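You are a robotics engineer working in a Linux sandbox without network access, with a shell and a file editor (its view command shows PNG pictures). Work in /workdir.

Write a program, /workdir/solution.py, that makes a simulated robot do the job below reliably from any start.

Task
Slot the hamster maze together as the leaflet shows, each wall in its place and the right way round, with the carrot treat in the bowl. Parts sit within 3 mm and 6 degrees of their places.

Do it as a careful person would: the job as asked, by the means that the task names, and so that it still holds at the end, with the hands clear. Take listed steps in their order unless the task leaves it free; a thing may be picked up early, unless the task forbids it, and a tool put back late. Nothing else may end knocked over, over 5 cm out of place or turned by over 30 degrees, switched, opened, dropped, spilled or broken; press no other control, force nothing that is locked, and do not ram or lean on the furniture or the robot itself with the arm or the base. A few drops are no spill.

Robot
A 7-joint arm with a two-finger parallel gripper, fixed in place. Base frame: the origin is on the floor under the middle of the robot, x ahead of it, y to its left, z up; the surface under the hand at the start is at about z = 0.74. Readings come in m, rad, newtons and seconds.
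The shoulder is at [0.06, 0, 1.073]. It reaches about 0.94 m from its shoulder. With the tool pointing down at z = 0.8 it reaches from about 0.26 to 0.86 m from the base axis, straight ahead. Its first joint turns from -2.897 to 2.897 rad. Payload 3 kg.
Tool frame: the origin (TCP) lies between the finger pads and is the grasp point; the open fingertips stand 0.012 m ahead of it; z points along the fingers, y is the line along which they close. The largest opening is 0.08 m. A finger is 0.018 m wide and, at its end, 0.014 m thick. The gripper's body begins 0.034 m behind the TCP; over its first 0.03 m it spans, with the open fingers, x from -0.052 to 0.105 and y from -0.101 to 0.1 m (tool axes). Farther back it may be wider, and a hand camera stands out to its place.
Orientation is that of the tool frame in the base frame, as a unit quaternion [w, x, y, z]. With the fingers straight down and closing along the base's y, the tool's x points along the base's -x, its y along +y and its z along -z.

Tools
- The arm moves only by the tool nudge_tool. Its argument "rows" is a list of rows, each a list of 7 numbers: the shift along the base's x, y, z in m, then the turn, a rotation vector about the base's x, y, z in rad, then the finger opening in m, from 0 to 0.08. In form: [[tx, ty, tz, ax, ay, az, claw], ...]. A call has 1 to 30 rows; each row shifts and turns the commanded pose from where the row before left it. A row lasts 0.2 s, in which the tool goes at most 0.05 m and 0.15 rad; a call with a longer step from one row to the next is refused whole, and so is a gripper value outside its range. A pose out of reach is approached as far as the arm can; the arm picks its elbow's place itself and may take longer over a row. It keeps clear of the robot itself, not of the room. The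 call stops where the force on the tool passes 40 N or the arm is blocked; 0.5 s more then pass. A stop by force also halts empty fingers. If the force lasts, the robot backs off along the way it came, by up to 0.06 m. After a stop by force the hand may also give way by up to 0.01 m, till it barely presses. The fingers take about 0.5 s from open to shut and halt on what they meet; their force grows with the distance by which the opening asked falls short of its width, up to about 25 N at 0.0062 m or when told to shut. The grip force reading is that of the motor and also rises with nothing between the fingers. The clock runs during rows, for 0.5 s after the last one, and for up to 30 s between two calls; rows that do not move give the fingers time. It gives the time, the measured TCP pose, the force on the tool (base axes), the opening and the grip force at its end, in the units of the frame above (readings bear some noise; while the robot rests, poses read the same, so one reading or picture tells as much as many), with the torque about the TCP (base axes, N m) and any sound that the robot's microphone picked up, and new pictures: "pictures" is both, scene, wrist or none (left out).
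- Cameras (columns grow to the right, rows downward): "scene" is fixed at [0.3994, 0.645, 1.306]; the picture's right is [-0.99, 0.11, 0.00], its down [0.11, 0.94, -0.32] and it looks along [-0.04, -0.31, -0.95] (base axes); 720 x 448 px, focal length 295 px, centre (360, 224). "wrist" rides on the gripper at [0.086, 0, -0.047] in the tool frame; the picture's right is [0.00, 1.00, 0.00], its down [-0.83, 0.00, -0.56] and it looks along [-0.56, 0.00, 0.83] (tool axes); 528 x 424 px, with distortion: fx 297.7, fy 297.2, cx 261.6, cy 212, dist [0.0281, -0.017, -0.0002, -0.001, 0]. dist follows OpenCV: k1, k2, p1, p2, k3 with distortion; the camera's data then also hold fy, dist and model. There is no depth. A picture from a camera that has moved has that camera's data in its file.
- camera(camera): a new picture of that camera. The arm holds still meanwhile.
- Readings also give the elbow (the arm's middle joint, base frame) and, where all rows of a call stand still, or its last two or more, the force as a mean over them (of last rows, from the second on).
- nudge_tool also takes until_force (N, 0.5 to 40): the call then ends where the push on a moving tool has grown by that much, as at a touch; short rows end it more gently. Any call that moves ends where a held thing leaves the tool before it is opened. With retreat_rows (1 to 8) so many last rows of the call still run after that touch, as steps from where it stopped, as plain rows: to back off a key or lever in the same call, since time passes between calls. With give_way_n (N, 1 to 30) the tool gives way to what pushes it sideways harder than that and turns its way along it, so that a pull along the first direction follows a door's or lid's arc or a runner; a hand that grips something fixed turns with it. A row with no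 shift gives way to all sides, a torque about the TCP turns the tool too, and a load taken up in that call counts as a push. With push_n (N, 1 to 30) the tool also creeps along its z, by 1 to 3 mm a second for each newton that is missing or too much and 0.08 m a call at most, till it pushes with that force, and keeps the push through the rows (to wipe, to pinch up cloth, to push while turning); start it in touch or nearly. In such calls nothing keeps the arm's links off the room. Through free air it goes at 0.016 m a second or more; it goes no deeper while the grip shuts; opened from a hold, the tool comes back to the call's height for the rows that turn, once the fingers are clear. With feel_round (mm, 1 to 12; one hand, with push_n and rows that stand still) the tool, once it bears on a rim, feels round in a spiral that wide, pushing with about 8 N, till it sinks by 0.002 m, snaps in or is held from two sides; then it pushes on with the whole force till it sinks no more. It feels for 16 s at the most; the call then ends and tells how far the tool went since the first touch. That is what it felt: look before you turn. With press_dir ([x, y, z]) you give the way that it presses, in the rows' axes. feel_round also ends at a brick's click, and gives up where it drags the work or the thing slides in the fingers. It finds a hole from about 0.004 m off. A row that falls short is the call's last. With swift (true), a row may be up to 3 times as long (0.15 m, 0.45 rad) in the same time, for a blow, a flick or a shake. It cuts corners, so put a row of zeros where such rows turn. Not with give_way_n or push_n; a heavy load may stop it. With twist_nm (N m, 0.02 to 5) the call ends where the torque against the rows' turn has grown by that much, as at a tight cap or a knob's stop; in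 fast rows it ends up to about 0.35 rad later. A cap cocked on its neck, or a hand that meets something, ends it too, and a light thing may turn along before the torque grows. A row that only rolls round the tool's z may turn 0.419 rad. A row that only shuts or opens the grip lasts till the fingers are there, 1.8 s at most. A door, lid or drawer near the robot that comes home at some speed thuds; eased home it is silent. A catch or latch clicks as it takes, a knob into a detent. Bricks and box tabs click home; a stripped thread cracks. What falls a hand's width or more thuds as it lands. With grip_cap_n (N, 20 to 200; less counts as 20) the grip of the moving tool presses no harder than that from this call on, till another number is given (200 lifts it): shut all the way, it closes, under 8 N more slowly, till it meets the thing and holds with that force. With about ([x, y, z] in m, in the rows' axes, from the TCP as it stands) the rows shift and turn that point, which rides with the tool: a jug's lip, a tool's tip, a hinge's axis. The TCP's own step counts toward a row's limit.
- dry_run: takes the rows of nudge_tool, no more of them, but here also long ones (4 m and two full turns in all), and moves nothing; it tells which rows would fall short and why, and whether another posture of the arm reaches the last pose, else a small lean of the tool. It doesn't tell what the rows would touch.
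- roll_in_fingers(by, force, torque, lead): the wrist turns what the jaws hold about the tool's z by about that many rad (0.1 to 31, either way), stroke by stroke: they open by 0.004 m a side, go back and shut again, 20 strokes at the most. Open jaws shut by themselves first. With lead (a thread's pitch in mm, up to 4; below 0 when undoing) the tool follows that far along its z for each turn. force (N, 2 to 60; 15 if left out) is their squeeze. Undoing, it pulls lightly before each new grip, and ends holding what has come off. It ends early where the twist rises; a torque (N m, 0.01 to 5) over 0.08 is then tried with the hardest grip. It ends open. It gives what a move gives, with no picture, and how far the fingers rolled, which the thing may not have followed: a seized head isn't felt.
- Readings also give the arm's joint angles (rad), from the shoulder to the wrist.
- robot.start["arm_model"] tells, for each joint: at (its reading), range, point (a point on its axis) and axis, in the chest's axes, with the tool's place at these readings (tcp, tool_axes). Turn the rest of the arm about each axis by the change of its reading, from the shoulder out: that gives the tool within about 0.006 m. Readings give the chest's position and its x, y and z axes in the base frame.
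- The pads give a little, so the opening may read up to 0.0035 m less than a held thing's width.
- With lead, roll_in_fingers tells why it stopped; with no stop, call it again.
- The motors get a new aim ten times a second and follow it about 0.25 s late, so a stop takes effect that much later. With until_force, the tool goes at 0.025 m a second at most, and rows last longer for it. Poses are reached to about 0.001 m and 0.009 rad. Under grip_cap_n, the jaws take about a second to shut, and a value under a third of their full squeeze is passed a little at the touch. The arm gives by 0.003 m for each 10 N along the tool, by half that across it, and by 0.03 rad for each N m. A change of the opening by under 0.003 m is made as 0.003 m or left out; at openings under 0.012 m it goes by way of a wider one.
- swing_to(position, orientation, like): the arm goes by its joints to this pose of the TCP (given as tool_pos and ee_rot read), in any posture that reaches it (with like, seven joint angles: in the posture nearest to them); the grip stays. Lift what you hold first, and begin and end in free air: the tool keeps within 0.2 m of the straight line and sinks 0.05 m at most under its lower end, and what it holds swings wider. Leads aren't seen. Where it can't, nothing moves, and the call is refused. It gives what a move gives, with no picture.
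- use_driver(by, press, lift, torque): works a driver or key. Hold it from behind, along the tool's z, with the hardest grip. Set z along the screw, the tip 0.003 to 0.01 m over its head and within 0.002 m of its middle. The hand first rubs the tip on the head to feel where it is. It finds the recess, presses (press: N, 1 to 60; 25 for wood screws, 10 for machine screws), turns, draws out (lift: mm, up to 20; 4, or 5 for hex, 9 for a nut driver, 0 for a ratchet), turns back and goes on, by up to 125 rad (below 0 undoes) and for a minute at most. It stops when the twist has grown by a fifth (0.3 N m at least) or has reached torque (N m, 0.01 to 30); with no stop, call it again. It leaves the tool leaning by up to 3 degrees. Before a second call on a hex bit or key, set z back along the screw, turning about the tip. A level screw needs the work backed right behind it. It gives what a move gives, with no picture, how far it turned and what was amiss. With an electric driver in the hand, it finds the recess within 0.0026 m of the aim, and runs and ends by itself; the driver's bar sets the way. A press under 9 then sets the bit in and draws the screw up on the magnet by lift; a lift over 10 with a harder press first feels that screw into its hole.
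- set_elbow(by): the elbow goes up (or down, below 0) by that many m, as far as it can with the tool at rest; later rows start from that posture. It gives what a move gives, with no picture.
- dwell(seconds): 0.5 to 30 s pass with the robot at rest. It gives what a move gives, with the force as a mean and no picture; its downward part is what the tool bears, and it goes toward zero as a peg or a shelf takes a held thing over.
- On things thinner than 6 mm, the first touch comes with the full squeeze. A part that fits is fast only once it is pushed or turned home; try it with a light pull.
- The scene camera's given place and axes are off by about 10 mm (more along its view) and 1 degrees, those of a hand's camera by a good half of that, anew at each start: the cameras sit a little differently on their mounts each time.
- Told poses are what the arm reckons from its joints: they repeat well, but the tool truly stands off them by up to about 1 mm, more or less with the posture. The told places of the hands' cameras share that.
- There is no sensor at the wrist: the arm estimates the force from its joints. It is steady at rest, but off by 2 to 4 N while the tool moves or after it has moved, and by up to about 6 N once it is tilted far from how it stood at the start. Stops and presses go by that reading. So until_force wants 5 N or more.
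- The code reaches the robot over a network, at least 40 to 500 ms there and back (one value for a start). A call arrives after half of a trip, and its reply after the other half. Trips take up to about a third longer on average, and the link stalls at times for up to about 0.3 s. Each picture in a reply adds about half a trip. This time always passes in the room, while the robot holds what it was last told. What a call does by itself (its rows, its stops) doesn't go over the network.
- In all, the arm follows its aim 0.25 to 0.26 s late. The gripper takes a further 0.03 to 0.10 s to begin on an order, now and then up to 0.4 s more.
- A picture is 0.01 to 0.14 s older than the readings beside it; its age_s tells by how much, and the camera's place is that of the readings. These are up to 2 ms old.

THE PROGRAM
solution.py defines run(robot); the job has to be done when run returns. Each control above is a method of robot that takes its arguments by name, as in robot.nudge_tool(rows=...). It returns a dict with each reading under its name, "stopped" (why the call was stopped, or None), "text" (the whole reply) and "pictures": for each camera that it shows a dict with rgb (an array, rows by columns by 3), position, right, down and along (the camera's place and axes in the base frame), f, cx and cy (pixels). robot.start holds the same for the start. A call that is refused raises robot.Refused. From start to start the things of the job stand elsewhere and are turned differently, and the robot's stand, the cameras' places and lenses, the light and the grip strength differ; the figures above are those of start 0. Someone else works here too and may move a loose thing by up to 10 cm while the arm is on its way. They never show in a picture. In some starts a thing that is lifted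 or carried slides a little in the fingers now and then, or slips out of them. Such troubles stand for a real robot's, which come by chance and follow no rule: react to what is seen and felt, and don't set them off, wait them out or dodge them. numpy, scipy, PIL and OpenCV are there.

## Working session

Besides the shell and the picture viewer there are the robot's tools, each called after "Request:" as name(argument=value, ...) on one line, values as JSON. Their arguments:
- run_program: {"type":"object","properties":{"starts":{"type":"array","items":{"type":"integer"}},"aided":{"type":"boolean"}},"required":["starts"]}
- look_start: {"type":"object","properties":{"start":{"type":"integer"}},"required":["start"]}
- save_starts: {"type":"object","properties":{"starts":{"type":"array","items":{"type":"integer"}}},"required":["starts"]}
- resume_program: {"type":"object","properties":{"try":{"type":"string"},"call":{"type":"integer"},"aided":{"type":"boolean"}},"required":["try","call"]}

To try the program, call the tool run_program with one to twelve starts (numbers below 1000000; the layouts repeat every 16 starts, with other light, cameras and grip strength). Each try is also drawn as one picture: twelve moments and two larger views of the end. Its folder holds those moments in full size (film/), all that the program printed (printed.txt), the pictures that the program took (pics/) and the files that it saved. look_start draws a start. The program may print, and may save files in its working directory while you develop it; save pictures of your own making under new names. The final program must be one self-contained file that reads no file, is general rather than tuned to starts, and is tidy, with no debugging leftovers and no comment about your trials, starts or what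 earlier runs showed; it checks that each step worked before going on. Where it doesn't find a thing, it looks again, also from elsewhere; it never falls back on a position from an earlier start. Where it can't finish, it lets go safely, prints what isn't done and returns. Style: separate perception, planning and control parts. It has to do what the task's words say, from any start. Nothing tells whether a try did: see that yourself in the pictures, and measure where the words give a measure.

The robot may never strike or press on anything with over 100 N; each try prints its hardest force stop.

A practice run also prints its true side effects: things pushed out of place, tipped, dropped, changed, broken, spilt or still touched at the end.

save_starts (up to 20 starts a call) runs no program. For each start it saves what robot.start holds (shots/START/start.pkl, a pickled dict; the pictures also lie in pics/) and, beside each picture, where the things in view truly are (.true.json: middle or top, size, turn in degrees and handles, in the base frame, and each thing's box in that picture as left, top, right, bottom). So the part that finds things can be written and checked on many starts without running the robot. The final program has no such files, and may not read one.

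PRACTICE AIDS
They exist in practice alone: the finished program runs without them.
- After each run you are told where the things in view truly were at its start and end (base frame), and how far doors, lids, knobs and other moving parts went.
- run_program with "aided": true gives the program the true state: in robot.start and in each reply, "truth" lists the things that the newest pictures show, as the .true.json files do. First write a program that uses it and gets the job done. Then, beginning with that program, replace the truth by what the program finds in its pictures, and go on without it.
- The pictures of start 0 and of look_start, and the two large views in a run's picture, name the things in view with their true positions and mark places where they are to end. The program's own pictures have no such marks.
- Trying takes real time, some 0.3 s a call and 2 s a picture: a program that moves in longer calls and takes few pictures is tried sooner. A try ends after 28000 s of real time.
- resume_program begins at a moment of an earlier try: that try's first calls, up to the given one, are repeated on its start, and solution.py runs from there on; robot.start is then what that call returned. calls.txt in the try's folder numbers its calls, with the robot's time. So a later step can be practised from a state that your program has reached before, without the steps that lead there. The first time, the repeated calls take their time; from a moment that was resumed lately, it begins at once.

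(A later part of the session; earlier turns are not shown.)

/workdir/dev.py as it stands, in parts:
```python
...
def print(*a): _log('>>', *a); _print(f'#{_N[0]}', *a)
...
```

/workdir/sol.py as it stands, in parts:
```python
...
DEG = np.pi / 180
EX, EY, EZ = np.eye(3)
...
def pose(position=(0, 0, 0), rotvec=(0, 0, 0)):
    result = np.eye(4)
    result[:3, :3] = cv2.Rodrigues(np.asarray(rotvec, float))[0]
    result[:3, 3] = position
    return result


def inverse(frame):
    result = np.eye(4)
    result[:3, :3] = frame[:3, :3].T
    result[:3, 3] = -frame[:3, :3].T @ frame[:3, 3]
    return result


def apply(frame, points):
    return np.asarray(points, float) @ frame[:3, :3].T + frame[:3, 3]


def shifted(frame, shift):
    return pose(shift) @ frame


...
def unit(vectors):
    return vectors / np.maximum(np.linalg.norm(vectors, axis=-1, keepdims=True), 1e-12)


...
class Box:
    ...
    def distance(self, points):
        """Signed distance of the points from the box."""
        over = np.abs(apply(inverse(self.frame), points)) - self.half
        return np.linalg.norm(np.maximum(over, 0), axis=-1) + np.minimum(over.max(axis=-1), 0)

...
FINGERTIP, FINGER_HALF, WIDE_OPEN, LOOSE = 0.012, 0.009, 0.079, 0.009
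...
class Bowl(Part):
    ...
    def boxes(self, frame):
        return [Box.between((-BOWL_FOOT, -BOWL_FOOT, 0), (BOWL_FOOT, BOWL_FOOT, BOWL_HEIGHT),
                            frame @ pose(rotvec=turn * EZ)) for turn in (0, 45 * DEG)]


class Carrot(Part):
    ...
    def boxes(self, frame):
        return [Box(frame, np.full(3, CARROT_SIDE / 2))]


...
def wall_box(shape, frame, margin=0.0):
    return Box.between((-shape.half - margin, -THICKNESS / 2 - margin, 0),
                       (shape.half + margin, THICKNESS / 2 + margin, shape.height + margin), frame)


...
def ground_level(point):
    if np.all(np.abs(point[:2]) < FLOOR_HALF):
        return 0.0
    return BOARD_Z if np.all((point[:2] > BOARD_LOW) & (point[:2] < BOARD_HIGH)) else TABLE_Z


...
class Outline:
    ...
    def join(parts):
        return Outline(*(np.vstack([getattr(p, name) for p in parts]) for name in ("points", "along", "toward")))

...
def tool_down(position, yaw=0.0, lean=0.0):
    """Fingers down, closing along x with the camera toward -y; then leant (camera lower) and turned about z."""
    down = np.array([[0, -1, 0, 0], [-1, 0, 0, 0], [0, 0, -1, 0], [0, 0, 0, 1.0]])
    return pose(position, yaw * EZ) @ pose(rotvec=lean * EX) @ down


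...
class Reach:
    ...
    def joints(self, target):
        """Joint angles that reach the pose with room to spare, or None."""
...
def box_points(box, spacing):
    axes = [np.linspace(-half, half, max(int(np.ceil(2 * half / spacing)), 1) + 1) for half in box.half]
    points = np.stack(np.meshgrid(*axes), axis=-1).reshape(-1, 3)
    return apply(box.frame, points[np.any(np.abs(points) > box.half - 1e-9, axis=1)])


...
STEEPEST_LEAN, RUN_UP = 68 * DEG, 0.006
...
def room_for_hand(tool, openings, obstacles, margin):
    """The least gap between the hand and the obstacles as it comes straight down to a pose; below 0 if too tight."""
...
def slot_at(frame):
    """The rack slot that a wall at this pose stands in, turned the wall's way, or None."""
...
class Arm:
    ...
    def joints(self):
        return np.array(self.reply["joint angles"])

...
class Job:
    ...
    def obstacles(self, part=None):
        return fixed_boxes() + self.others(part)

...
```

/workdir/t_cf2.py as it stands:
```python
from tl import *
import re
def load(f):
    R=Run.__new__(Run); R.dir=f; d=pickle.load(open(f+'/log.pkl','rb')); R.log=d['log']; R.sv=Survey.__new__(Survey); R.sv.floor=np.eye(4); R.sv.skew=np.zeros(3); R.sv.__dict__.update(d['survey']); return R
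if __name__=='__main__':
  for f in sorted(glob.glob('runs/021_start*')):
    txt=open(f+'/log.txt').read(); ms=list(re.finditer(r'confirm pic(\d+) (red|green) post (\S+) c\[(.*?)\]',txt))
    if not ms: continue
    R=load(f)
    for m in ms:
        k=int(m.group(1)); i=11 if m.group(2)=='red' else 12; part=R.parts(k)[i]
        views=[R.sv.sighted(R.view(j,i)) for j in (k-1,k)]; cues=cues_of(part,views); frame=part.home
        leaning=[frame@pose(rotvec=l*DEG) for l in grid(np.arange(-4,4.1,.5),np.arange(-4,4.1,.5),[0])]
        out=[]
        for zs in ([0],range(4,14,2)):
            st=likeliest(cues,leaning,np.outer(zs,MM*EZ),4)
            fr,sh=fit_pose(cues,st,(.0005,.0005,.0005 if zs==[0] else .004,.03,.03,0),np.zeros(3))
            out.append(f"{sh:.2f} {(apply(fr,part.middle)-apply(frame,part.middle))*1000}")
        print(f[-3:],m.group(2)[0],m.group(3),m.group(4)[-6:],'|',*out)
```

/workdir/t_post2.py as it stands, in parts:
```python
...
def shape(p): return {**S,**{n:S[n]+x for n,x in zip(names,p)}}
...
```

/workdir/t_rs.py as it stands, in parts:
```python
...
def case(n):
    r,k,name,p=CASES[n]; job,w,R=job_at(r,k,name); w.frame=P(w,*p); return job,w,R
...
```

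```bash
cd /workdir; cat > t_rs2.py <<'E'
from t_rs import *
for n in sys.argv[1:]:
    job,w,R=case(n); r=job.reach; ob=job.obstacles(w)
    sh=apply(inverse(r.board)@r.chest,r.points[0]); print(n,'shoulder',np.round(sh*1000),'yaw',np.round(np.degrees(np.arctan2(r.board[1,0],r.board[0,0]))))
    print([ (p.name[:7],np.round(p.frame[:3,3]*1000).astype(int).tolist()) for p in job.parts if isinstance(p,Wall) and p is not w and p.frame is not None and slot_at(p.frame) is not None])
    for lean in (0,15,30):
        print('lean',lean)
        for y in (0.2,0.15,0.1,0.05,0,-0.05,-0.1,-0.15):
            print('  y',y,''.join('#' if any(r.joints(t) is not None and r.joints(shifted(t,0.13*EZ)) is not None for t in (tool_down((x,y,0.02),yaw*DEG,lean*DEG) for yaw in range(0,360,45))) else '.' for x in np.sign(w.frame[0,3])*np.arange(0.15,0.5,0.025)))
E
python t_rs2.py 196 203 2 12 9 5
```

```text
196 shoulder [-234. -622.  307.] yaw -45.0
[('brown c', [230, 16, -16]), ('pink cr', [275, 16, -16])]
lean 0
  y 0.2 ..............
  y 0.15 ..............
  y 0.1 ..............
  y 0.05 ##............
  y 0 #####.........
  y -0.05 #######.......
  y -0.1 #########.....
  y -0.15 ###########...
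lean 15
  y 0.2 ..............
  y 0.15 ..............
  y 0.1 ###...........
  y 0.05 ######........
  y 0 ########......
  y -0.05 ##########....
  y -0.1 ############..
  y -0.15 #############.
lean 30
  y 0.2 ..............
  y 0.15 ##............
  y 0.1 #####.........
  y 0.05 ########......
  y 0 ##########....
  y -0.05 ############..
  y -0.1 #############.
  y -0.15 ##############
203 shoulder [ -84. -572.  308.] yaw -45.0
[('brown c', [230, 16, -16]), ('pink cr', [275, 16, -16])]
lean 0
  y 0.2 ..............
  y 0.15 #####.........
  y 0.1 ########......
  y 0.05 ###########...
  y 0 #############.
  y -0.05 ##############
  y -0.1 ##############
  y -0.15 ##############
lean 15
  y 0.2 #####.........
  y 0.15 #########.....
  y 0.1 ############..
  y 0.05 ##############
  y 0 ##############
  y -0.05 ##############
  y -0.1 ##############
  y -0.15 ##############
lean 30
  y 0.2 ########......
  y 0.15 ###########...
  y 0.1 ##############
  y 0.05 ##############
  y 0 ##############
  y -0.05 ##############
  y -0.1 ##############
  y -0.15 ##############
2 shoulder [-126. -504.  308.] yaw -90.0
[('brown c', [230, 16, -16]), ('pink cr', [275, 16, -16])]
lean 0
  y 0.2 ####..........
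  y 0.15 ########......
  y 0.1 ##########....
  y 0.05 ############..
  y 0 ##############
  y -0.05 ##############
  y -0.1 ##############
  y -0.15 ##############
lean 15
  y 0.2 ########......
  y 0.15 ###########...
  y 0.1 #############.
  y 0.05 ##############
  y 0 ##############
  y -0.05 ##############
  y -0.1 ##############
  y -0.15 ##############
lean 30
  y 0.2 ##########....
  y 0.15 #############.
  y 0.1 ##############
  y 0.05 ##############
  y 0 ##############
  y -0.05 ##############
  y -0.1 ##############
  y -0.15 ##############
12 shoulder [ -85. -622.  308.] yaw -45.0
[('green l', [-303, 11, -16]), ('yellow ', [-303, 111, -16]), ('white c', [185, 16, -16]), ('red cro', [320, 16, -16]), ('brown c', [365, 16, -16]), ('brown c', [230, 16, -16]), ('pink cr', [275, 16, -16])]
lean 0
  y 0.2 ..............
  y 0.15 ######........
  y 0.1 ############..
  y 0.05 ##############
  y 0 ##############
  y -0.05 ##############
  y -0.1 ##############
  y -0.15 ##############
lean 15
  y 0.2 #####.........
  y 0.15 ###########...
  y 0.1 ##############
  y 0.05 ##############
  y 0 ##############
  y -0.05 ##############
  y -0.1 ##############
  y -0.15 ##############
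lean 30
  y 0.2 ##########....
  y 0.15 ##############
  y 0.1 ##############
  y 0.05 ##############
  y 0 ##############
  y -0.05 ##############
  y -0.1 ##############
  y -0.15 ##############
9 shoulder [ -84. -572.  307.] yaw -45.0
[('white c', [185, 16, -16]), ('red cro', [320, 16, -16]), ('brown c', [365, 16, -16]), ('brown c', [230, 16, -16]), ('pink cr', [275, 16, -16])]
lean 0
  y 0.2 ######........
  y 0.15 ###########...
  y 0.1 ##############
  y 0.05 ##############
  y 0 ##############
  y -0.05 ##############
  y -0.1 ##############
  y -0.15 ##############
lean 15
  y 0.2 ###########...
  y 0.15 ##############
  y 0.1 ##############
  y 0.05 ##############
  y 0 ##############
  y -0.05 ##############
  y -0.1 ##############
  y -0.15 ##############
lean 30
  y 0.2 ##############
  y 0.15 ##############
  y 0.1 ##############
  y 0.05 ##############
  y 0 ##############
  y -0.05 ##############
  y -0.1 ##############
  y -0.15 ##############
5 shoulder [-184. -622.  307.] yaw -45.0
[('brown c', [230, 16, -16]), ('pink cr', [275, 16, -16])]
lean 0
  y 0.2 ..............
  y 0.15 ..............
  y 0.1 #.............
  y 0.05 ####..........
  y 0 #######.......
  y -0.05 #########.....
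  y -0.1 ###########...
  y -0.15 #############.
lean 15
  y 0.2 ..............
  y 0.15 #.............
  y 0.1 #####.........
  y 0.05 ########......
  y 0 ##########....
  y -0.05 ############..
  y -0.1 ##############
  y -0.15 ##############
lean 30
  y 0.2 ..............
  y 0.15 ####..........
  y 0.1 #######.......
  y 0.05 ##########....
  y 0 ############..
  y -0.05 ##############
  y -0.1 ##############
  y -0.15 ##############
```

```bash
cd /workdir; for s in 2 12 5 9; do echo "=== $s"; grep -n "LET GO\|can't be reached" runs/055_start$s/log.txt | head -20; tail -3 runs/055_start$s/calls.txt | cut -c1-150; done; cat dev.py | head -120
```

```text
=== 2
133:>> brown long wall: LET GO at [-303.9   58.3  135.8]
256:>> yellow long wall: LET GO at [-304.4  111.9  120.6]
416:>> brown cross wall: LET GO at [209.8  12.9 174.5]
429:>> brown cross wall: the brown cross wall can't be reached
440:>> brown cross wall: the brown cross wall can't be reached
451:>> brown cross wall: the brown cross wall can't be reached
463:>> brown cross wall: the brown cross wall can't be reached
474:>> brown cross wall: the brown cross wall can't be reached
485:>> brown cross wall: the brown cross wall can't be reached
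497:>> brown cross wall: the brown cross wall can't be reached
508:>> brown cross wall: the brown cross wall can't be reached
520:>> brown cross wall: the brown cross wall can't be reached
531:>> brown cross wall: the brown cross wall can't be reached
543:>> brown cross wall: the brown cross wall can't be reached
483 1076.6 s nudge_tool
484 1077.7 s nudge_tool
485 1081.2 s nudge_tool
=== 12
131:>> brown long wall: LET GO at [-300.5   59.2  142.6]
271:>> brown long wall: the brown long wall can't be reached
282:>> brown long wall: the brown long wall can't be reached
294:>> brown long wall: the brown long wall can't be reached
280 664.7 s nudge_tool
281 665.6 s nudge_tool
282 668.5 s nudge_tool
=== 5
96:>> blue long wall: LET GO at [-21.1  23.3 180.8]
181:>> brown long wall: LET GO at [-156.6   78.7  181. ]
372:>> brown cross wall: LET GO at [366.5 -45.9 130.1]
410:>> brown cross wall: the brown cross wall can't be reached
421:>> brown cross wall: the brown cross wall can't be reached
432:>> brown cross wall: the brown cross wall can't be reached
444:>> brown cross wall: the brown cross wall can't be reached
455:>> brown cross wall: the brown cross wall can't be reached
467:>> brown cross wall: the brown cross wall can't be reached
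478:>> brown cross wall: the brown cross wall can't be reached
489:>> brown cross wall: the brown cross wall can't be reached
500:>> brown cross wall: the brown cross wall can't be reached
443 975.7 s nudge_tool
444 979.0 s nudge_tool
445 980.2 s set_elbow
=== 9
98:>> blue long wall: LET GO at [-241.4  -29.9  183.7]
201:>> brown long wall: LET GO at [-302.1   58.9  166.1]
217:>> brown long wall: the brown long wall can't be reached
274:>> brown long wall: the brown long wall can't be reached
319:>> green long wall: LET GO at [-193.6  -18.6  141.9]
434:>> yellow long wall: LET GO at [-302.7  113.2  163.9]
450:>> yellow long wall: the yellow long wall can't be reached
461:>> yellow long wall: the yellow long wall can't be reached
473:>> yellow long wall: the yellow long wall can't be reached
485:>> yellow long wall: the yellow long wall can't be reached
498:>> yellow long wall: the yellow long wall can't be reached
510:>> yellow long wall: the yellow long wall can't be reached
522:>> yellow long wall: the yellow long wall can't be reached
535:>> yellow long wall: the yellow long wall can't be reached
548:>> yellow long wall: the yellow long wall can't be reached
560:>> yellow long wall: the yellow long wall can't be reached
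571:>> yellow long wall: the yellow long wall can't be reached
527 1305.6 s nudge_tool
528 1308.8 s nudge_tool
529 1310.0 s nudge_tool


# ---- development log (not part of the final program)
import pickle as _pickle, time as _time, base64 as _b64, traceback as _tb
np.set_printoptions(precision=1, suppress=True, linewidth=190)
_BEFORE = [None]; _LAST = [0]; _STATE = {}; _RESUME = None; _LOG = []; _JOB = [None]; _N = [0]; _TXT = []; _TRUTH = {}; _SUM = []
_print = print
def _log(*a): _TXT.append(' '.join(str(x) for x in a))
def print(*a): _log('>>', *a); _print(f'#{_N[0]}', *a)
def _r(T, ref=None):
    d, r = difference(T, np.eye(4) if ref is None else ref); return f"{d*1000} {r/DEG}"
def _truth(part):
    arm = _JOB[0].arm; reply = arm.robot.last
    c = [t for t in reply.get('truth') or [] if all(w in t['name'] for w in part.name.split()) and 'centre' in t]
    if not c or part.frame is None: return ''
    ref = apply(part.frame, part.middle)
    t = min(c, key=lambda t: np.linalg.norm(apply(inverse(arm.frame), t['centre']) - ref))
    return f"TRUE c{apply(inverse(arm.frame), t['centre'])*1000} yaw {t['yaw']-np.arctan2(arm.frame[1,0],arm.frame[0,0])/DEG:.0f} tilt {t['tilt']} z{(np.array(t['foot_top_z'])-.765)*1000}"
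def _p(part, frame=None):
    frame = part.frame if frame is None else frame
    if frame is None: return 'None'
    return f"c{apply(frame, part.middle)*1000} yaw {np.arctan2(frame[1,0],frame[0,0])/DEG:.1f} roll {np.arctan2(frame[2,1],frame[2,2])/DEG:.1f} pitch {-np.arcsin(frame[2,0])/DEG:.1f}"
class _Robot:
    def __init__(self, robot):
        self._r = robot; self.start = robot.start; self.last = {}; self.Refused = robot.Refused
        if _RESUME: self.start = {**_pickle.loads(_b64.b64decode(_RESUME))['start'], **robot.start}
    def __getattr__(self, name):
        f = getattr(self._r, name)
        def call(**k):
            job = _JOB[0]
            _STATE[_N[0]] = dict(frames=[(p.frame, p.rest, p in job.done) for p in job.parts], held=job.held is not None, floor=job.survey and job.survey.floor, before=_BEFORE[0], board=job.arm.frame)
            rep = f(**k); _N[0] += 1
            if name == 'camera':
                self.last = rep
                d = {c: {**p, 'rgb': cv2.imencode('.png', np.asarray(p['rgb'], np.uint8))[1]} for c, p in rep['pictures'].items()}
                _LOG.append(dict(n=_N[0], pictures=d, truth=rep.get('truth'), gap=job.arm.gap, held=job.held and (job.held.part.name, job.held.in_hand), frames=[(p.name, p.frame) for p in job.parts], floor=job.survey and job.survey.floor, board=job.arm.frame))
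                _LAST[0] = len(_LOG) - 1
            elif name != 'dry_run':
                A = job.arm; T = inverse(A.frame) @ turned(tool_pose(rep), A.skew)
                extra = [l[:100] for l in rep['text'].split('\n') if 'sound' in l or 'hear' in l or 'reach' in l]
                _log(f"   #{_N[0]} {name[:5]} t{rep['clock']:.0f} at{T[:3,3]*1000} off{_r(T, A.aim)} F{A.frame[:3,:3].T@rep['contact_force']} gap {rep['finger_gap']*1000:.1f} q3 {rep['joint angles'][2]:.2f} w{rep['joint angles'][4]:.1f},{rep['joint angles'][5]:.1f}", ('TOUCH' if 'changed by as much' in (rep['stopped'] or '') else (rep['stopped'] or '').replace('stopped in ','')[:45]), *extra)
            return rep
        return call
def _wrap(cls, name, after=None, before=None):
    f = cls[name] if isinstance(cls, dict) else getattr(cls, name)
    def g(self, *a, **k):
        if before: before(self, *a, **k)
        r = f(self, *a, **k)
        if after: after(self, r, *a, **k)
        return r
    if isinstance(cls, dict): cls[name] = g
    else: setattr(cls, name, g)
def _after_measure(self, r, view): _log(f"  pic{len(_LOG)-1} measure {r} slid {_r(self.in_hand, self.gripped)}")
_wrap(HeldRound, 'measure', _after_measure); _wrap(HeldWall, 'measure', _after_measure)
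_wrap(Job, 'sight_load', lambda self, r: _log('  sight', _p(self.held.part), _truth(self.held.part)))
def _before_fit(self, part, *a): _log(f'== {part.name} (call {_N[0]})'); _SUM.append(_N[0])
_wrap(Job, 'overview', lambda self, r, *a: _log(f' overview pics {len(_LOG)-2} {len(_LOG)-1}'))
_wrap(Job, 'fit', before=_before_fit)
_wrap(Job, 'take', before=lambda self, part, hold: _log(f" take {_p(part)} hold {hold[:3,3]*1000} lean {np.arcsin(-hold[2,0])/DEG:.0f}", _truth(part)))
_wrap(Job, 'find', lambda self, r, part: _log(f" found pic{len(_LOG)-1} {_p(part)}", _truth(part)))
_wrap(globals(), 'confirm', lambda part, r, *a: _log(f" confirm pic{len(_LOG)-1} {part.name} {r[1]:.2f} {_p(part, r[0])}", _truth(part)))
for _f in ('locate_bowl', 'locate_carrot', 'locate_post'):
    _wrap(globals(), _f, lambda part, r, *a: _log(f" locate pic{len(_LOG)-1} {r[1]:.2f} {_p(part, r[0])}"))
_wrap(globals(), 'carrot_in_bowl', lambda part, r, *a: _log(f" carrot in bowl pic{len(_LOG)-1} {r}", _truth(part)))
_wrap(Job, 'find_maze_floor', lambda self, r: _log('board', _r(self.survey.board), 'quality', round(self.survey.quality, 2), 'mount', _r(self.survey.mount, MOUNT), 'skew', np.round(self.survey.skew / DEG, 2).tolist()))
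_wrap(Job, 'read_rack', lambda self, r, shape: _log('rack', [(w.colour, np.round(w.frame[:2, 3] * 1000, 1).tolist(), round(np.arctan2(w.frame[1,0], w.frame[0,0]) / DEG)) for w in self.walls(shape)]))
def _init(self, r, robot):
    _JOB[0] = self
    if _RESUME:
        st = _pickle.loads(_b64.b64decode(_RESUME)); _N[0] = st['call']
        self.survey = Survey.__new__(Survey); self.survey.skew = np.zeros(3); self.survey.__dict__.update(st['survey']); self.arm.skew = self.survey.skew; self.set_board(self.survey.board)
        for p, (f, rest, d) in zip(self.parts, st['frames']):
            p.frame, p.rest = f, rest
            if d: self.done.append(p)
        self.prepare = lambda: None
        if st.get('before'):
            k = next(k for k, p in enumerate(self.parts) if p not in self.done); w = self.parts[k]; w.rest = st['before']['frames'][k][0]
            pics = [Picture({**l['pictures']['wrist'], 'rgb': cv2.imdecode(l['pictures']['wrist']['rgb'], 1)}, l['gap']) for l in st['before']['logs']]
            self.before = {w.shape: [self.survey.view(p, self.others(w)) for p in pics]}
_wrap(Job, '__init__', _init)
_wrap(Survey, 'slid_to', lambda self, r, views, last, o: r is last or _log(' ' + o.__name__[:5], 'moved', _r(r)))
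_wrap(globals(), 'place_in_slot', lambda views, r, *a: _log(f" in slot pic{len(_LOG)-1} {r[0][:3,3]*1000} {r[1]:.2f}"))
_wrap(Job, 'rises', lambda self, r, goal: _log('  rises', r * 1000))
_wrap(Job, 'press_home', lambda self, r, wall: _log(' pressed', _p(wall)))
_wrap(Job, 'rack', before=lambda self: _log(' rack'))
_run = run
def run(robot):
    t0 = _time.time()
    try: _run(_Robot(robot))
    except Exception: print(_tb.format_exc()[-700:])
    finally:
        sv = _JOB[0].survey
        _pickle.dump(dict(start={k: _JOB[0].start[k] for k in ('arm_model', 'chest position')}, log=_LOG, state=_STATE, survey=sv and dict(board=sv.board, mount=sv.mount, skew=sv.skew, edge_bias=sv.edge_bias)), open('log.pkl', 'wb'))
        open('log.txt', 'w').write('\n'.join(_TXT) + '\n')
        _print('calls', np.diff(_SUM + [_N[0]]).tolist(), 'pics', len(_LOG), 'real', round(_time.time() - t0))
_wrap(Job, 'rake', lambda self, r, part, plan: _log(' raked', _p(part)), before=lambda self, part, plan: _log(' rake', _p(part)))
_wrap(globals(), 'search_wall', lambda w, r, *a: _log(f' search pic{len(_LOG)-1} {_p(w, r)}'))
_wrap(globals(), 'locate_wall', lambda w, r, *a: _log(f' locate pic{len(_LOG)-1} {r[1]:.2f} {_p(w, r[0])}'))
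_wrap(Job, 'pinch', before=lambda self, wall, tool, o, hold: _log(' pinch', _p(wall), _truth(wall), f"hold{hold[:3,3]*1000} roll {np.arccos(-tool[2,2])/DEG:.0f}"))
_wrap(Job, 'lay_on_trestle', before=lambda self, wall, t, h, w, p: _log(' trestle', _r(t), f"hold{h[:3,3]*1000} width {w*1000:.0f} tilt {np.arccos(min(1,abs(h[1,2])))/DEG:.0f} to {_p(wall, p)}"))
_wrap(globals(), 'way_up', lambda t, r, *a: r.any() and _log(' aside', r * 1000))
_wrap(Job, 'shove', before=lambda self, wall, a, b, end: _log(' shove', _p(wall), 'to', _p(wall, end), 'tool', _r(a)))
```

```bash
cd /workdir; sed -n 368,412p runs/055_start5/log.txt | cut -c1-190; echo; sed -n 412,430p runs/055_start2/log.txt | cut -c1-190; echo; sed -n 250,272p runs/055_start12/log.txt | cut -c1-190; echo; sed -n 432,451p runs/055_start9/log.txt | cut -c1-150
```

```text
   #319 nudge t620 at[365.  -44.1  49. ] off[ 0. -0.  0.] [-0.  -0.2 -0.2] F[-1.3 -0.3 -0.4] gap 4.0 q3 0.37 w-0.4,1.2 
   #320 nudge t622 at[366.4 -45.4 129.8] off[ 0.2  0.6 -0. ] [-0.  -0.2 -0.2] F[-1.7 -0.6 -1.5] gap 4.0 q3 0.38 w-0.4,1.3 
   #321 nudge t623 at[366.5 -45.9 130.1] off[0.2 0.1 0.3] [-0.  -0.2 -0.2] F[-1.3 -0.2 -1.4] gap 14.0 q3 0.38 w-0.4,1.3 
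   #322 nudge t624 at[366.5 -45.9 130.1] off[0.2 0.1 0.3] [-0.  -0.2 -0.2] F[-1.4 -0.3 -1.5] gap 0.0 q3 0.38 w-0.4,1.3 
>> brown cross wall: LET GO at [366.5 -45.9 130.1]
   #323 nudge t625 at[366.5 -45.9 130.1] off[0.2 0.1 0.3] [-0.  -0.2 -0.2] F[-1.3 -0.2 -1.6] gap 20.2 q3 0.38 w-0.4,1.3 
   #324 nudge t626 at[366.7 -46.  159.8] off[ 0.5  0.1 -0.2] [-0.  -0.2 -0.2] F[-1.2 -0.9  0. ] gap 20.2 q3 0.38 w-0.4,1.3 
   #325 nudge t629 at[216.7 -67.1 300.5] off[ 0.6  0.9 -0.1] [-0.1 -0.  -0.2] F[-0.8 -0.4 -0.9] gap 20.2 q3 0.59 w-0.2,1.6 
   #327 nudge t632 at[ 36.6  23.8 308.7] off[-0.  -0.2  0.1] [ 0.2 -0.3 -0.2] F[ 0.2 -0.8 -1.5] gap 20.2 q3 0.44 w-0.6,1.8 
 overview pics 108 109
 search pic109 c[320.2   8.9  23.3] yaw 89.8 roll 113.7 pitch -0.1
   #329 nudge t641 at[276.4 -57.9 201. ] off[ 0.8  0.1 -0.8] [-0.2 -0.4 -0.3] F[-1.8 -0.4 -0.8] gap 20.2 q3 0.50 w-0.7,0.6 
   #331 nudge t644 at[ 309.2 -112.9  200.8] off[ 0.3  0.1 -1. ] [-0.  -0.1  0. ] F[-0.8  0.4  0.6] gap 20.2 q3 0.56 w-0.2,1.5 
 locate pic111 0.80 c[329.6  14.1   0.6] yaw -90.3 roll 90.5 pitch -0.1
 found pic111 c[329.6  14.1   0.6] yaw -90.3 roll 90.5 pitch -0.1 TRUE c[328.7  14.6  -0.9] yaw 79 tilt 90 z[-2.  2.]
 trestle [349.  -85.8   9.2] [-162.     0.5   -0.1] hold[99.7  9.2 15. ] width 11 tilt 18 to c[-118.   11.   72.] yaw -90.0 roll 90.0 pitch -0.0
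   #333 nudge t665 at[349.3 -86.   48.4] off[ 0.3 -0.3 -0.8] [ 0.2 -0.2 -0.2] F[-2.3  0.1  0.6] gap 23.0 q3 0.74 w-0.6,0.7 
   #334 set_e t666 at[350.4 -85.5  48.8] off[ 1.4  0.2 -0.4] [ 0.3 -0.1 -0.2] F[-1.7 -0.6 -0.8] gap 23.0 q3 0.33 w-0.0,0.6  out of reach, approached as far as the arm can: row 1
   #336 nudge t669 at[347.8 -85.7  16.7] off[ 0.4  0.5 -1.1] [ 0.2 -0.2 -0.2] F[-1.5 -1.1 -0.7] gap 23.0 q3 0.33 w-0.0,0.5 
   #337 nudge t672 at[348.1 -85.8   9.4] off[0.7 0.4 5.6] [ 0.2 -0.1 -0.2] F[-1.4 -0.6  0.2] gap 23.0 q3 0.33 w-0.0,0.5 TOUCH
   #338 nudge t673 at[348.1 -86.   10.9] off[-0.1 -0.2  1.5] [ 0.1 -0.1 -0. ] F[-1.7 -0.6  2.8] gap 0.0 q3 0.33 w-0.0,0.5 
>> brown cross wall: the brown cross wall is not in the fingers
   #339 nudge t674 at[348.2 -86.3   9.2] off[ 0.1 -0.5 -0.2] [ 0.2 -0.1  0.1] F[-1.6 -0.   0.8] gap 20.2 q3 0.33 w-0.0,0.5 
   #340 nudge t676 at[347.6 -86.1 160. ] off[-0.6 -0.3 -0. ] [ 0.1 -0.1 -0. ] F[-0.6 -0.9 -1.3] gap 20.2 q3 0.39 w-0.0,0.7 
   #341 nudge t680 at[216.3 -68.1 300.5] off[ 0.1 -0.2 -0.1] [0.  0.2 0.1] F[ 0.  -0.8 -0.8] gap 20.2 q3 0.13 w0.1,1.6 
   #343 nudge t684 at[ 36.8  23.1 308. ] off[ 0.1 -0.9 -0.6] [-0.   0.1  0.3] F[ 0.  -0.8 -0.8] gap 20.2 q3 0.06 w-0.4,1.7 
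 overview pics 113 114
 search pic114 c[319.7  20.5  25.1] yaw 89.9 roll 114.4 pitch 0.8
   #345 nudge t692 at[275.3 -46.9 203. ] off[ 0.2 -0.4 -0.5] [ 0.  -0.   0.2] F[-2.1  0.2 -1. ] gap 20.2 q3 0.11 w-0.4,0.6 
   #347 nudge t696 at[ 299.  -113.8  203.3] off[ 0.2 -0.7 -0.2] [-0.1 -0.2  0.1] F[-0.5 -0.6 -0.4] gap 20.2 q3 0.20 w0.1,1.5 
 locate pic116 0.81 c[329.8  31.4   0.5] yaw -89.7 roll 90.3 pitch -0.1
 found pic116 c[329.8  31.4   0.5] yaw -89.7 roll 90.3 pitch -0.1 TRUE c[329.3  32.3  -0.9] yaw 80 tilt 90 z[-2.  2.]
 shove c[329.8  31.4   0.5] yaw -89.7 roll 90.3 pitch -0.1 to c[329.5  91.4   0. ] yaw -89.7 roll 90.0 pitch -0.0 tool [340.9 -91.5   6.7] [180.    0.4   0. ]
   #349 nudge t714 at[340.6 -91.8  45.8] off[-0.3 -0.2 -0.9] [-0.  -0.  -0.2] F[-1.7 -0.4  0.3] gap 0.0 q3 0.33 w-0.3,0.9 
   #350 nudge t719 at[340.3 -26.5   6.3] off[-0.3 -1.  -0.4] [-0.  -0.  -0.2] F[-1.5 -0.9 -1.5] gap 0.0 q3 0.30 w-0.3,1.1 
   #351 nudge t721 at[340.5 -26.3  46.4] off[-0.  -0.7 -0.3] [-0.  -0.  -0.2] F[-1.4  0.3  0.1] gap 0.0 q3 0.31 w-0.3,1.1 
   #352 nudge t725 at[217.1 -68.6 300.7] off[ 0.9 -0.6  0.1] [ 0.3  0.1 -0.1] F[-1.1 -0.6 -0.8] gap 0.0 q3 0.21 w0.1,1.6 
   #354 nudge t728 at[ 36.9  22.8 308.6] off[ 0.2 -1.1  0. ] [0.2 0.2 0.1] F[-1.9 -0.4 -0.1] gap 0.0 q3 0.13 w-0.4,1.8 
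 overview pics 117 118
   #356 nudge t732 at[286.   23.9 178.2] off[ 1.1 -0.5 -0.3] [-0.1  0.  -0.2] F[-1.1 -0.6 -0.1] gap 0.0 q3 0.20 w-0.5,0.7 
   #358 nudge t736 at[306.  -55.5 178.2] off[ 0.6 -0.5 -0.3] [ 0.2 -0.1 -0.2] F[-1.7 -0.7 -0.5] gap 0.0 q3 0.29 w0.2,1.3 
 locate pic120 0.84 c[328.1  89.5  -0. ] yaw 91.6 roll -90.5 pitch -0.1
>> brown cross wall: the brown cross wall can't be reached
   #360 nudge t744 at[306.  -55.5 178.2] off[ 0.6 -0.5 -0.3] [ 0.2 -0.1 -0.2] F[-1.8 -0.8 -0.6] gap 20.2 q3 0.29 w0.2,1.3 
   #361 nudge t745 at[306.  -55.5 178.2] off[ 0.6 -0.5 -0.3] [ 0.2 -0.1 -0.2] F[-1.8 -0.8 -0.6] gap 20.2 q3 0.29 w0.2,1.3 

   #363 nudge t733 at[363.9  15.9  48.1] off[-1.1 -0.2 -0.9] [-0.4  0.1 -0.1] F[ 1.9 -0.1  1.2] gap 4.1 q3 0.37 w-0.4,0.9 
   #364 nudge t736 at[209.6  12.8 174.7] off[-1.4 -0.5 -0.3] [-0.1 -0.  -0.1] F[ 3.1 -1.3  0.6] gap 4.1 q3 0.50 w-0.3,0.9 
   #365 nudge t737 at[209.8  12.9 174.5] off[-1.2 -0.4 -0.5] [-0.2 -0.  -0.1] F[ 2.7 -1.3  1.1] gap 13.9 q3 0.50 w-0.3,0.9  heard: thud
   #366 nudge t738 at[209.8  12.9 174.5] off[-1.2 -0.4 -0.5] [-0.2 -0.  -0.1] F[ 2.8 -1.3  1. ] gap 0.0 q3 0.50 w-0.3,0.9 
>> brown cross wall: LET GO at [209.8  12.9 174.5]
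   #367 nudge t739 at[209.8  12.9 174.4] off[-1.2 -0.4 -0.6] [-0.2 -0.  -0.1] F[ 2.7 -1.4  1. ] gap 20.1 q3 0.50 w-0.3,0.9 
   #368 nudge t740 at[209.8  12.9 174.4] off[-1.2 -0.4 -0.6] [-0.2 -0.  -0.1] F[ 2.7 -1.3  1. ] gap 20.1 q3 0.50 w-0.3,0.9 
   #369 nudge t743 at[214.4 -68.2 300.1] off[-1.8 -0.3 -0.5] [-0.4  0.2  0. ] F[ 2.4 -0.3  1.4] gap 20.1 q3 0.53 w0.1,1.4 
   #370 nudge t744 at[216.4 -67.7 300.3] off[ 0.2  0.2 -0.3] [ 0.1 -0.1 -0. ] F[ 1.8 -0.9  1.6] gap 20.1 q3 0.53 w0.1,1.4 
   #372 nudge t747 at[ 42.3  37.9 308.8] off[ 0.8 -0.2  0.2] [ 0.1 -0.3  0.2] F[ 2.6 -1.5  2.2] gap 20.1 q3 0.70 w-0.5,1.6 
   #373 set_e t749 at[ 42.   38.  308.9] off[ 0.5 -0.1  0.3] [ 0.1 -0.1  0.2] F[ 4.  -1.1  2.1] gap 20.1 q3 0.29 w-0.4,1.6  out of reach, approached as far as the arm can: row 1
 overview pics 119 120
 search pic120 c[217.   12.5  12.3] yaw 90.7 roll 19.9 pitch -2.5
   #375 nudge t757 at[173.3 -54.2 190.6] off[ 0.9  0.3 -0.2] [ 0.  -0.4  0.2] F[ 1.2 -0.7  1.6] gap 20.1 q3 0.10 w-0.5,0.3 
   #377 nudge t762 at[222.  -67.  191.1] off[-0.2  0.8  0.3] [-0.1 -0.5  0. ] F[2.2 0.5 1.1] gap 20.1 q3 0.06 w0.5,0.7 
 locate pic122 0.74 c[219.6  13.1  18.8] yaw -90.0 roll -15.2 pitch -0.0
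 found pic122 c[219.6  13.1  18.8] yaw -90.0 roll -15.2 pitch -0.0 TRUE c[219.5  13.2  17.9] yaw 0 tilt 15 z[-16.  52.]
>> brown cross wall: the brown cross wall can't be reached
   #379 nudge t772 at[222.1 -67.  191. ] off[-0.1  0.8  0.2] [ 0.1 -0.1  0. ] F[2.7 0.2 1.7] gap 40.1 q3 0.06 w0.6,0.7 

 take c[-303.4   61.    25. ] yaw 0.0 roll 0.0 pitch -0.0 hold [ 0.  0. 62.] lean -0 TRUE c[-303.1   60.7   24.6] yaw 180 tilt 0 z[-16.  66.]
   #238 nudge t567 at[-303.8   60.6   88.4] off[-0.4 -0.4  0.4] [-0.2  0.  -0.2] F[-2.3  1.7  0.4] gap 24.1 q3 0.55 w-0.5,1.0 
   #239 nudge t570 at[-304.2   60.8   46.4] off[-0.8 -0.2  0.4] [-0.2  0.  -0.2] F[-2.3 -0.  -0. ] gap 24.1 q3 0.52 w-0.5,0.9 
   #240 nudge t571 at[-304.2   60.9   46.5] off[-0.8 -0.1  0.5] [-0.2  0.  -0.1] F[-2.6  0.9  0.3] gap 3.9 q3 0.52 w-0.5,0.9 
   #242 nudge t572 at[-303.7   60.9   61.8] off[-0.3 -0.1  0.8] [-0.3  0.1 -0.4] F[-2.2 -0.1 -0. ] gap 3.9 q3 0.53 w-0.5,0.9 
   #243 nudge t574 at[-303.    60.7  173.6] off[-302.   -40.3   61. ] [-0.2  0.1 -0.4] F[-1.1  1.5  0.1] gap 0.0 q3 0.59 w-0.4,1.1 row 5: the held thing left the tool; the comm
>> brown long wall: it slipped out of the fingers
   #244 nudge t575 at[-303.3   60.7  173.8] off[-0.3 -0.   0.2] [0.  0.  0.1] F[-1.1  0.9 -0.3] gap 19.9 q3 0.59 w-0.4,1.1 
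   #245 nudge t576 at[-303.3   60.7  173.8] off[-0.3 -0.   0.2] [0.  0.  0.1] F[-1.1  1.  -0.3] gap 19.9 q3 0.59 w-0.4,1.1 
   #246 nudge t580 at[-63.5 -68.  300.9] off[ 0.3 -0.1  0.4] [ 0.  -0.1  0.1] F[-1.6 -0.  -1. ] gap 19.9 q3 0.47 w0.3,1.2 
   #248 nudge t583 at[-232.     8.5  308.8] off[-0.3 -0.4  0.2] [-0.1  0.1 -0.1] F[-2.2  0.5 -0.1] gap 19.9 q3 0.47 w-0.4,1.9 
 overview pics 84 85
 search pic85 c[-302.6   29.9   39.2] yaw -0.1 roll -146.4 pitch -0.0
   #250 nudge t590 at[-370.7    7.7  217.3] off[-0.2 -0.1 -0.4] [-0.1  0.1 -0. ] F[-0.9  1.2 -1.2] gap 19.9 q3 0.39 w-0.5,1.6 
   #252 nudge t594 at[-222.7   34.8  218. ] off[-0.3 -0.2  0.4] [0.1 0.2 0.1] F[-1.8  0.9 -1.2] gap 19.9 q3 0.78 w-0.1,1.2 
   #253 set_e t596 at[-222.9   34.8  217.9] off[-0.5 -0.3  0.3] [-0.   0.2  0.1] F[-1.5  1.3 -0. ] gap 19.9 q3 0.46 w0.1,1.2  out of reach, approached as far as the arm can: row 1
 locate pic87 0.75 c[-305.2   37.1   30.1] yaw 180.0 roll -37.2 pitch 0.1
 found pic87 c[-305.2   37.1   30.1] yaw 180.0 roll -37.2 pitch 0.1 TRUE c[-305.3   37.4   28.6] yaw 180 tilt 37 z[-5. 63.]
   #255 nudge t604 at[215.9 -67.8 301.1] off[-0.3  0.2  0.5] [-0.1 -0.   0.1] F[-2.1  0.4 -0.6] gap 19.9 q3 0.18 w0.1,1.4 
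   #257 nudge t607 at[ 40.9  37.8 308.8] off[-0.7 -0.3  0.1] [ 0.1 -0.  -0.3] F[-0.2  1.5  1.2] gap 19.9 q3 0.16 w-0.4,1.8 
 overview pics 88 89
>> brown long wall: the brown long wall can't be reached
   #259 nudge t611 at[ 41.   37.8 308.8] off[-0.5 -0.3  0.1] [ 0.1 -0.  -0.3] F[-0.1  1.4  1.2] gap 40.0 q3 0.16 w-0.4,1.8 

   #397 nudge t940 at[-302.7  113.2  163.9] off[ 0.4  0.1 -0.4] [-0.1  0.   0.1] F[-3.5  2.2 -0.7] gap 14.0 q3 0.65 w-0.5,1.1  heard: thud
   #398 nudge t941 at[-302.7  113.2  163.9] off[ 0.4  0.1 -0.4] [-0.1  0.   0.1] F[-3.5  2.3 -0.7] gap 0.0 q3 0.65 w-0.5,1.1 
>> yellow long wall: LET GO at [-302.7  113.2  163.9]
   #399 nudge t942 at[-302.7  113.2  163.9] off[ 0.4  0.1 -0.4] [-0.1  0.   0.1] F[-3.5  2.3 -0.7] gap 19.9 q3 0.65 w-0.5,1.1 
   #400 nudge t942 at[-302.7  113.3  163.9] off[ 0.3  0.2 -0.4] [-0.1  0.   0.1] F[-3.5  2.3 -0.8] gap 19.9 q3 0.65 w-0.5,1.1 
   #401 nudge t946 at[-63.  -68.2 300.9] off[ 0.9 -0.3  0.3] [0.  0.1 0.2] F[-2.7  1.4 -0.1] gap 19.9 q3 0.57 w0.3,1.2 
   #403 nudge t950 at[-237.6   37.2  308.6] off[ 0.9 -0.9  0. ] [-0.1  0.2  0.1] F[-3.2  1.8  1. ] gap 19.9 q3 0.62 w-0.4,1.9 
 overview pics 132 133
 search pic133 c[-303.5  156.1   -9. ] yaw -5.9 roll -99.1 pitch -1.3
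   #405 nudge t958 at[-347.1   88.3  169.4] off[ 1.1 -0.9 -0.1] [-0.   0.1 -0. ] F[-1.6  0.8  2. ] gap 19.9 q3 0.64 w-0.9,1.2 
   #407 nudge t961 at[-222.2  160.6  169.6] off[ 1.  -0.6  0.1] [-0.   0.1  0.2] F[-3.5  0.6 -0.5] gap 19.9 q3 0.84 w-0.4,1.4 
   #408 set_e t962 at[-222.4  160.6  169.8] off[ 0.8 -0.6  0.3] [-0.   0.1  0.2] F[-3.3  2.   1.3] gap 19.9 q3 0.34 w0.1,1.4  out of reach, approached
 locate pic135 0.82 c[-303.1  159.3  -10. ] yaw -5.4 roll -104.6 pitch -1.1
 found pic135 c[-303.1  159.3  -10. ] yaw -5.4 roll -104.6 pitch -1.1 TRUE c[-303.5  159.   -10.7] yaw -6 tilt 105 z[-25.   5.]
   #410 nudge t972 at[216.9 -69.1 300.8] off[ 0.7 -1.1  0.3] [ 0.2 -0.1  0.1] F[-4.2  2.7 -0.7] gap 19.9 q3 0.11 w0.2,1.4 
   #412 nudge t974 at[ 42.5  36.8 308.8] off[ 0.9 -1.3  0.2] [0.2 0.1 0.1] F[-0.3  0.8  1.1] gap 19.9 q3 0.20 w-0.4,1.7 
   #413 nudge t976 at[ 41.6  38.2 308.4] off[ 0.1  0.1 -0.2] [-0.3 -0.1  0.1] F[-2.3  1.6 -0.7] gap 19.9 q3 0.20 w-0.4,1.7 
 overview pics 136 137
>> yellow long wall: the yellow long wall can't be reached
   #415 nudge t984 at[ 41.6  38.2 308.4] off[ 0.1  0.1 -0.2] [-0.3 -0.1  0.1] F[-2.3  1.7 -0.8] gap 40.2 q3 0.20 w-0.4,1.7 
```

```bash
cd /workdir; cat > t_rs3.py <<'E'
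from t_rs import *
for n in sys.argv[1:]:
    job,w,R=case(n); reach=job.reach; obstacles=job.obstacles(w); shape,frame,wall=w.shape,w.frame,w
    card = box_points(wall_box(shape, frame), 0.002)
    gaps=lambda shift: np.array([box.distance(card + shift).min() for box in obstacles])
    g0=gaps(0); k=g0<0.003; print(n,'gaps',g0[k]*1000)
    out,across=shape.half*EX,shape.height/2*EZ
    for side in (-1,1):
        way = -side * unit(frame[:3, :3] @ out * (1, 1, 0)); print(' way',way,[np.round(gaps(l*way)[k]*1000,1).tolist() for l in (.012,.024,.048)])
        for lean, share in product((0,15*DEG,30*DEG), (0, 0.3, -0.3, 0.6, -0.6)):
          row=[]
          for yaw in (0,180,90,-90):
            spot = wall.middle + side * out + share * across
            tip = apply(frame, spot)
            tip[2] = max(tip[2] - 0.006, ground_level(tip) + 0.0016 + FINGER_HALF * abs(np.sin(lean)))
            tip -= (FINGER_HALF if yaw % 180 else 0.014) * way
            tool = tool_down(tip, np.arctan2(way[1], way[0]) + yaw * DEG, lean) @ pose(-FINGERTIP * EZ)
            first = shifted(tool, -RUN_UP * way)
            row.append(f"{room_for_hand(first,[0.],obstacles+wall.boxes(frame),.006)*1000:5.1f}/{room_for_hand(shifted(tool,.012*way),[0.],obstacles,.006)*1000:5.1f}{'R' if reach.joints(first) is not None else '-'}")
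          print('  ',round(lean/DEG),share,*row)
E
python t_rs3.py 12 2
```

```text
12 gaps [-1.77 -1.72]
 way [-1.  0.  0.] [[-1.8, -1.7], [-1.8, -1.7], [-1.8, -1.7]]
   0 0  -0.5/ -0.6R  -5.9/ -5.9R  -1.4/ -1.6R  -0.4/ -1.5R
   0 0.3  -3.1/  3.9R  -3.1/  3.9R   0.8/ -1.2R   0.8/ -1.2R
   0 -0.3  -7.9/ -7.9R  -3.1/ -0.1R  -0.9/ -4.5R  -4.5/ -4.5R
   0 0.6  -2.8/ -1.3R  -2.8/ -1.7R   0.8/ -1.3R   0.8/ -3.5R
   0 -0.6  -2.7/ -0.7R  -7.3/ -7.3R  -0.5/ -4.9R  -4.4/ -1.3R
   15 0  -3.4/ -3.4R  -1.8/ -1.8R  -1.6/ -1.6-  -4.5/ -4.5R
   15 0.3  -3.3/  1.8R  -3.3/ -2.7R  -2.7/ -2.3-  -3.4/ -3.4R
   15 -0.3  -4.7/ -4.7R  -3.9/ -3.9R  -4.5/ -4.5-  -4.5/ -4.5R
   15 0.6  -2.2/ -1.0R  -2.8/ -2.8R  -2.8/ -3.1-   2.6/ -3.5R
   15 -0.6  -4.1/ -4.1R  -4.8/ -4.8R  -2.4/ -2.4-  -4.5/ -4.5R
   30 0  -2.1/ -2.1R  -1.4/ -6.2-  -3.9/ -3.9-  -4.5/ -4.4R
   30 0.3  -3.5/  2.0R  -1.0/ -1.7-  -4.7/ -4.7-  -4.9/ -4.9R
   30 -0.3  -7.2/ -7.2R  -6.2/ -6.3-  -1.8/ -1.8-  -4.4/ -4.4R
   30 0.6  -3.2/ -0.1R  -1.1/ -2.1-  -4.8/ -4.8-  -4.4/ -4.4R
   30 -0.6  -3.2/ -4.5R  -6.1/ -6.1-  -2.4/ -2.4-  -4.6/ -4.6R
 way [ 1. -0. -0.] [[-1.8, -1.7], [-1.8, -1.7], [-1.8, -1.7]]
   0 0  -0.2/ -0.2R  -0.2/ -0.2R  -1.8/ -0.5R  -1.8/ -1.8-
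   0 0.3  -2.5/  4.7R  -2.5/  4.7R   3.0/ -2.3R   3.0/ -2.3-
   0 -0.3  -1.7/ -1.7R  -1.6/ -1.6R  -0.4/ -3.7R  -1.4/ -1.4-
   0 0.6  -0.3/ -2.8R  -0.3/ -1.3R   3.1/ -3.5R   3.1/ -3.5-
   0 -0.6  -2.0/ -2.0R  -4.9/ -4.9R  -0.7/ -4.9R  -2.4/ -2.4-
   15 0  -5.4/ -5.4R   2.2/  4.2-  -1.3/ -1.3R   4.8/ -1.6-
   15 0.3  -3.3/ -1.9R   2.2/  5.2-  -0.5/ -2.3R   4.8/ -2.3-
   15 -0.3  -3.8/ -5.7R   2.2/  6.4-  -3.7/ -4.5R   1.6/ -5.5-
   15 0.6  -0.3/ -1.6R   2.2/ -1.0R  -0.7/ -3.5R   4.8/ -2.3-
   15 -0.6  -4.2/ -7.7R  -1.1/ -1.1-  -4.9/ -4.9R   1.6/ -2.4-
   30 0  -1.6/ -1.8R   0.5/  0.5-  -5.2/ -5.2R   5.7/  1.6-
   30 0.3  -2.5/ -3.1R   2.0/  2.0-  -4.7/ -4.7R   5.7/ -1.4-
   30 -0.3  -7.9/ -7.9R  -7.2/ -7.2-  -3.9/ -3.9R   5.7/ -1.1-
   30 0.6  -0.3/ -2.1R  -0.2/ -0.1-  -4.6/ -4.6R   5.7/ -3.5-
   30 -0.6  -4.2/ -7.3R  -3.2/ -7.3-  -4.9/ -4.9R   5.7/ -0.5-
2 gaps [ 0.5  -1.82]
 way [ 0. -1.  0.] [[0.5, -1.8], [0.5, -1.8], [0.5, -1.8]]
   0 0  -3.4/ -3.4R  -1.2/ -3.4R  -1.2/ -3.4R  -1.2/ -1.9-
   0 0.3  -0.6/ -2.1R  -1.9/ -2.9R   0.1/ -2.9R -37.1/ -3.4-
   0 -0.3  -1.2/ -6.8R  -6.8/ -6.8R  -2.6/ -4.0R  -0.1/ -2.3-
   0 0.6 -18.1/ -3.0R -18.1/ -3.0R   0.1/ -2.4R -37.1/ -2.4-
   0 -0.6  -3.9/ -4.1R  -4.1/ -2.8R  -7.1/ -5.6R  -1.5/ -5.3-
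   15 0 -18.1/ -3.9R  -1.7/ -2.8R  -0.7/ -5.6R -64.4/ -1.9-
   15 0.3 -18.1/ -2.5R  -1.5/ -2.4R  -2.9/ -2.9R -64.4/ -3.4-
   15 -0.3  -2.3/ -5.5R  -3.1/ -5.4R  -4.8/ -6.2R  -0.9/ -2.3-
   15 0.6 -18.1/ -1.8R  -0.4/ -3.2R  -0.2/ -2.4R -64.4/ -2.4-
   15 -0.6  -3.7/ -5.5R  -4.3/ -3.5R  -5.2/ -1.5R -64.4/ -0.9-
   30 0 -18.1/ -5.5R  -0.1/ -2.9R  -5.6/ -2.8R -81.4/ -0.6-
   30 0.3 -18.1/ -5.3R  -2.8/ -2.8R  -7.7/ -7.7R -81.4/ -3.4-
   30 -0.3 -18.1/ -5.6R  -1.6/ -3.0R  -6.5/ -3.2R -81.4/ -1.7-
   30 0.6 -18.1/ -5.7R  -1.4/ -3.3R  -5.6/ -5.6R -81.4/ -2.4-
   30 -0.6 -18.1/ -3.0R  -4.4/ -3.6R  -1.0/ -1.0R -81.4/ -2.6-
 way [-0.  1. -0.] [[0.5, -1.8], [0.5, -1.8], [0.5, -1.8]]
   0 0  -3.4/ -3.4R  -2.5/ -2.1R  -2.4/ -3.4-  -2.2/ -2.7R
   0 0.3  -2.6/ -1.3R  -2.5/ -2.1R  -2.4/ -3.4-  -2.4/ -3.4R
   0 -0.3  -6.8/ -6.8R  -1.2/ -3.0R  -1.3/ -3.0-  -2.3/ -2.7R
   0 0.6  -1.1/ -3.0R  -1.1/ -2.1R   3.0/ -0.9-   3.0/ -2.4R
   0 -0.6  -4.1/ -4.1R  -3.9/ -6.0R  -1.0/ -4.0-  -2.3/ -3.7R
   15 0  -1.7/ -2.5R  -2.5/ -6.1R  -4.9/ -4.9-   4.8/ -4.8R
   15 0.3  -1.8/ -3.4R  -2.5/ -6.1R  -0.7/ -3.4-   4.8/ -3.4R
   15 -0.3  -2.9/ -2.9R  -2.3/ -6.1R  -4.3/ -6.5-   1.8/ -5.8R
   15 0.6  -1.3/ -3.5R  -0.4/ -5.4R  -1.2/ -2.1-   4.8/ -0.9R
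   15 -0.6  -1.7/ -6.2R  -3.7/ -6.1R  -4.3/ -3.8-  -4.0/ -5.8R
   30 0  -0.2/ -2.9R   0.6/ -6.1-  -4.9/ -4.9-   5.7/ -0.6R
   30 0.3  -2.2/ -1.3R   0.6/ -6.1-  -7.7/ -7.7-   5.7/ -3.4R
   30 -0.3  -1.6/ -7.5R  -1.5/ -1.5-  -0.8/ -3.3-   5.7/ -0.3R
   30 0.6  -0.2/ -2.4R   0.6/ -6.1-  -5.6/ -5.6-   5.7/ -0.9R
   30 -0.6  -4.4/ -1.0R -11.6/-11.6-  -9.6/ -9.6-   2.5/ -0.3R
```

```bash
cd /workdir; for r in 021 024 042 043 044 046 052 053 054; do for d in runs/${r}_*; do p=$d/printed.txt; s=$(grep -h "slipped" $p | sed 's/^#[0-9]* //; s/: it slipped.*//' | tr '\n' ';'); [ -n "$s" ] && echo "$(basename $d): $s  -> $(grep -h 'complete\|Not in place' $p | cut -c1-40)"; done; done
```

```text
021_start102: blue long wall;  -> #83 Not in place: blue long wall, brown 
024_start121: brown cross wall;  -> #267 Not in place: brown cross wall, pin
024_start122: green long wall;  -> #356 The maze is complete.
024_start123: green long wall;  -> #148 Not in place: green long wall, yell
042_start127: pink cross wall;  -> #452 The maze is complete.
042_start130: blue long wall;  -> #548 The maze is complete.
042_start133: bowl;  -> #56 Not in place: bowl, carrot, blue lon
043_start147: brown cross wall;pink cross wall;  -> #421 The maze is complete.
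044_start158: blue long wall;  -> #430 The maze is complete.
046_start170: brown cross wall;  -> #382 The maze is complete.
052_start179: red cross wall;  -> The maze is complete.
052_start183: blue long wall;  -> The maze is complete.
053_start179: bowl;  -> #355 The maze is complete.
053_start184: green long wall;brown cross wall;  -> #372 The maze is complete.
053_start190: green long wall;  -> #954 Not in place: red cross wall, brown
053_start193: brown cross wall;  -> #362 The maze is complete.
054_start196: brown cross wall;  -> #314 Not in place: brown cross wall, bro
054_start197: red cross wall;  -> #399 The maze is complete.
054_start199: green long wall;  -> #351 The maze is complete.
054_start201: brown long wall;  -> #425 The maze is complete.
054_start202: brown cross wall;  -> #329 The maze is complete.
054_start203: brown cross wall;  -> #404 Not in place: brown cross wall, bro
```

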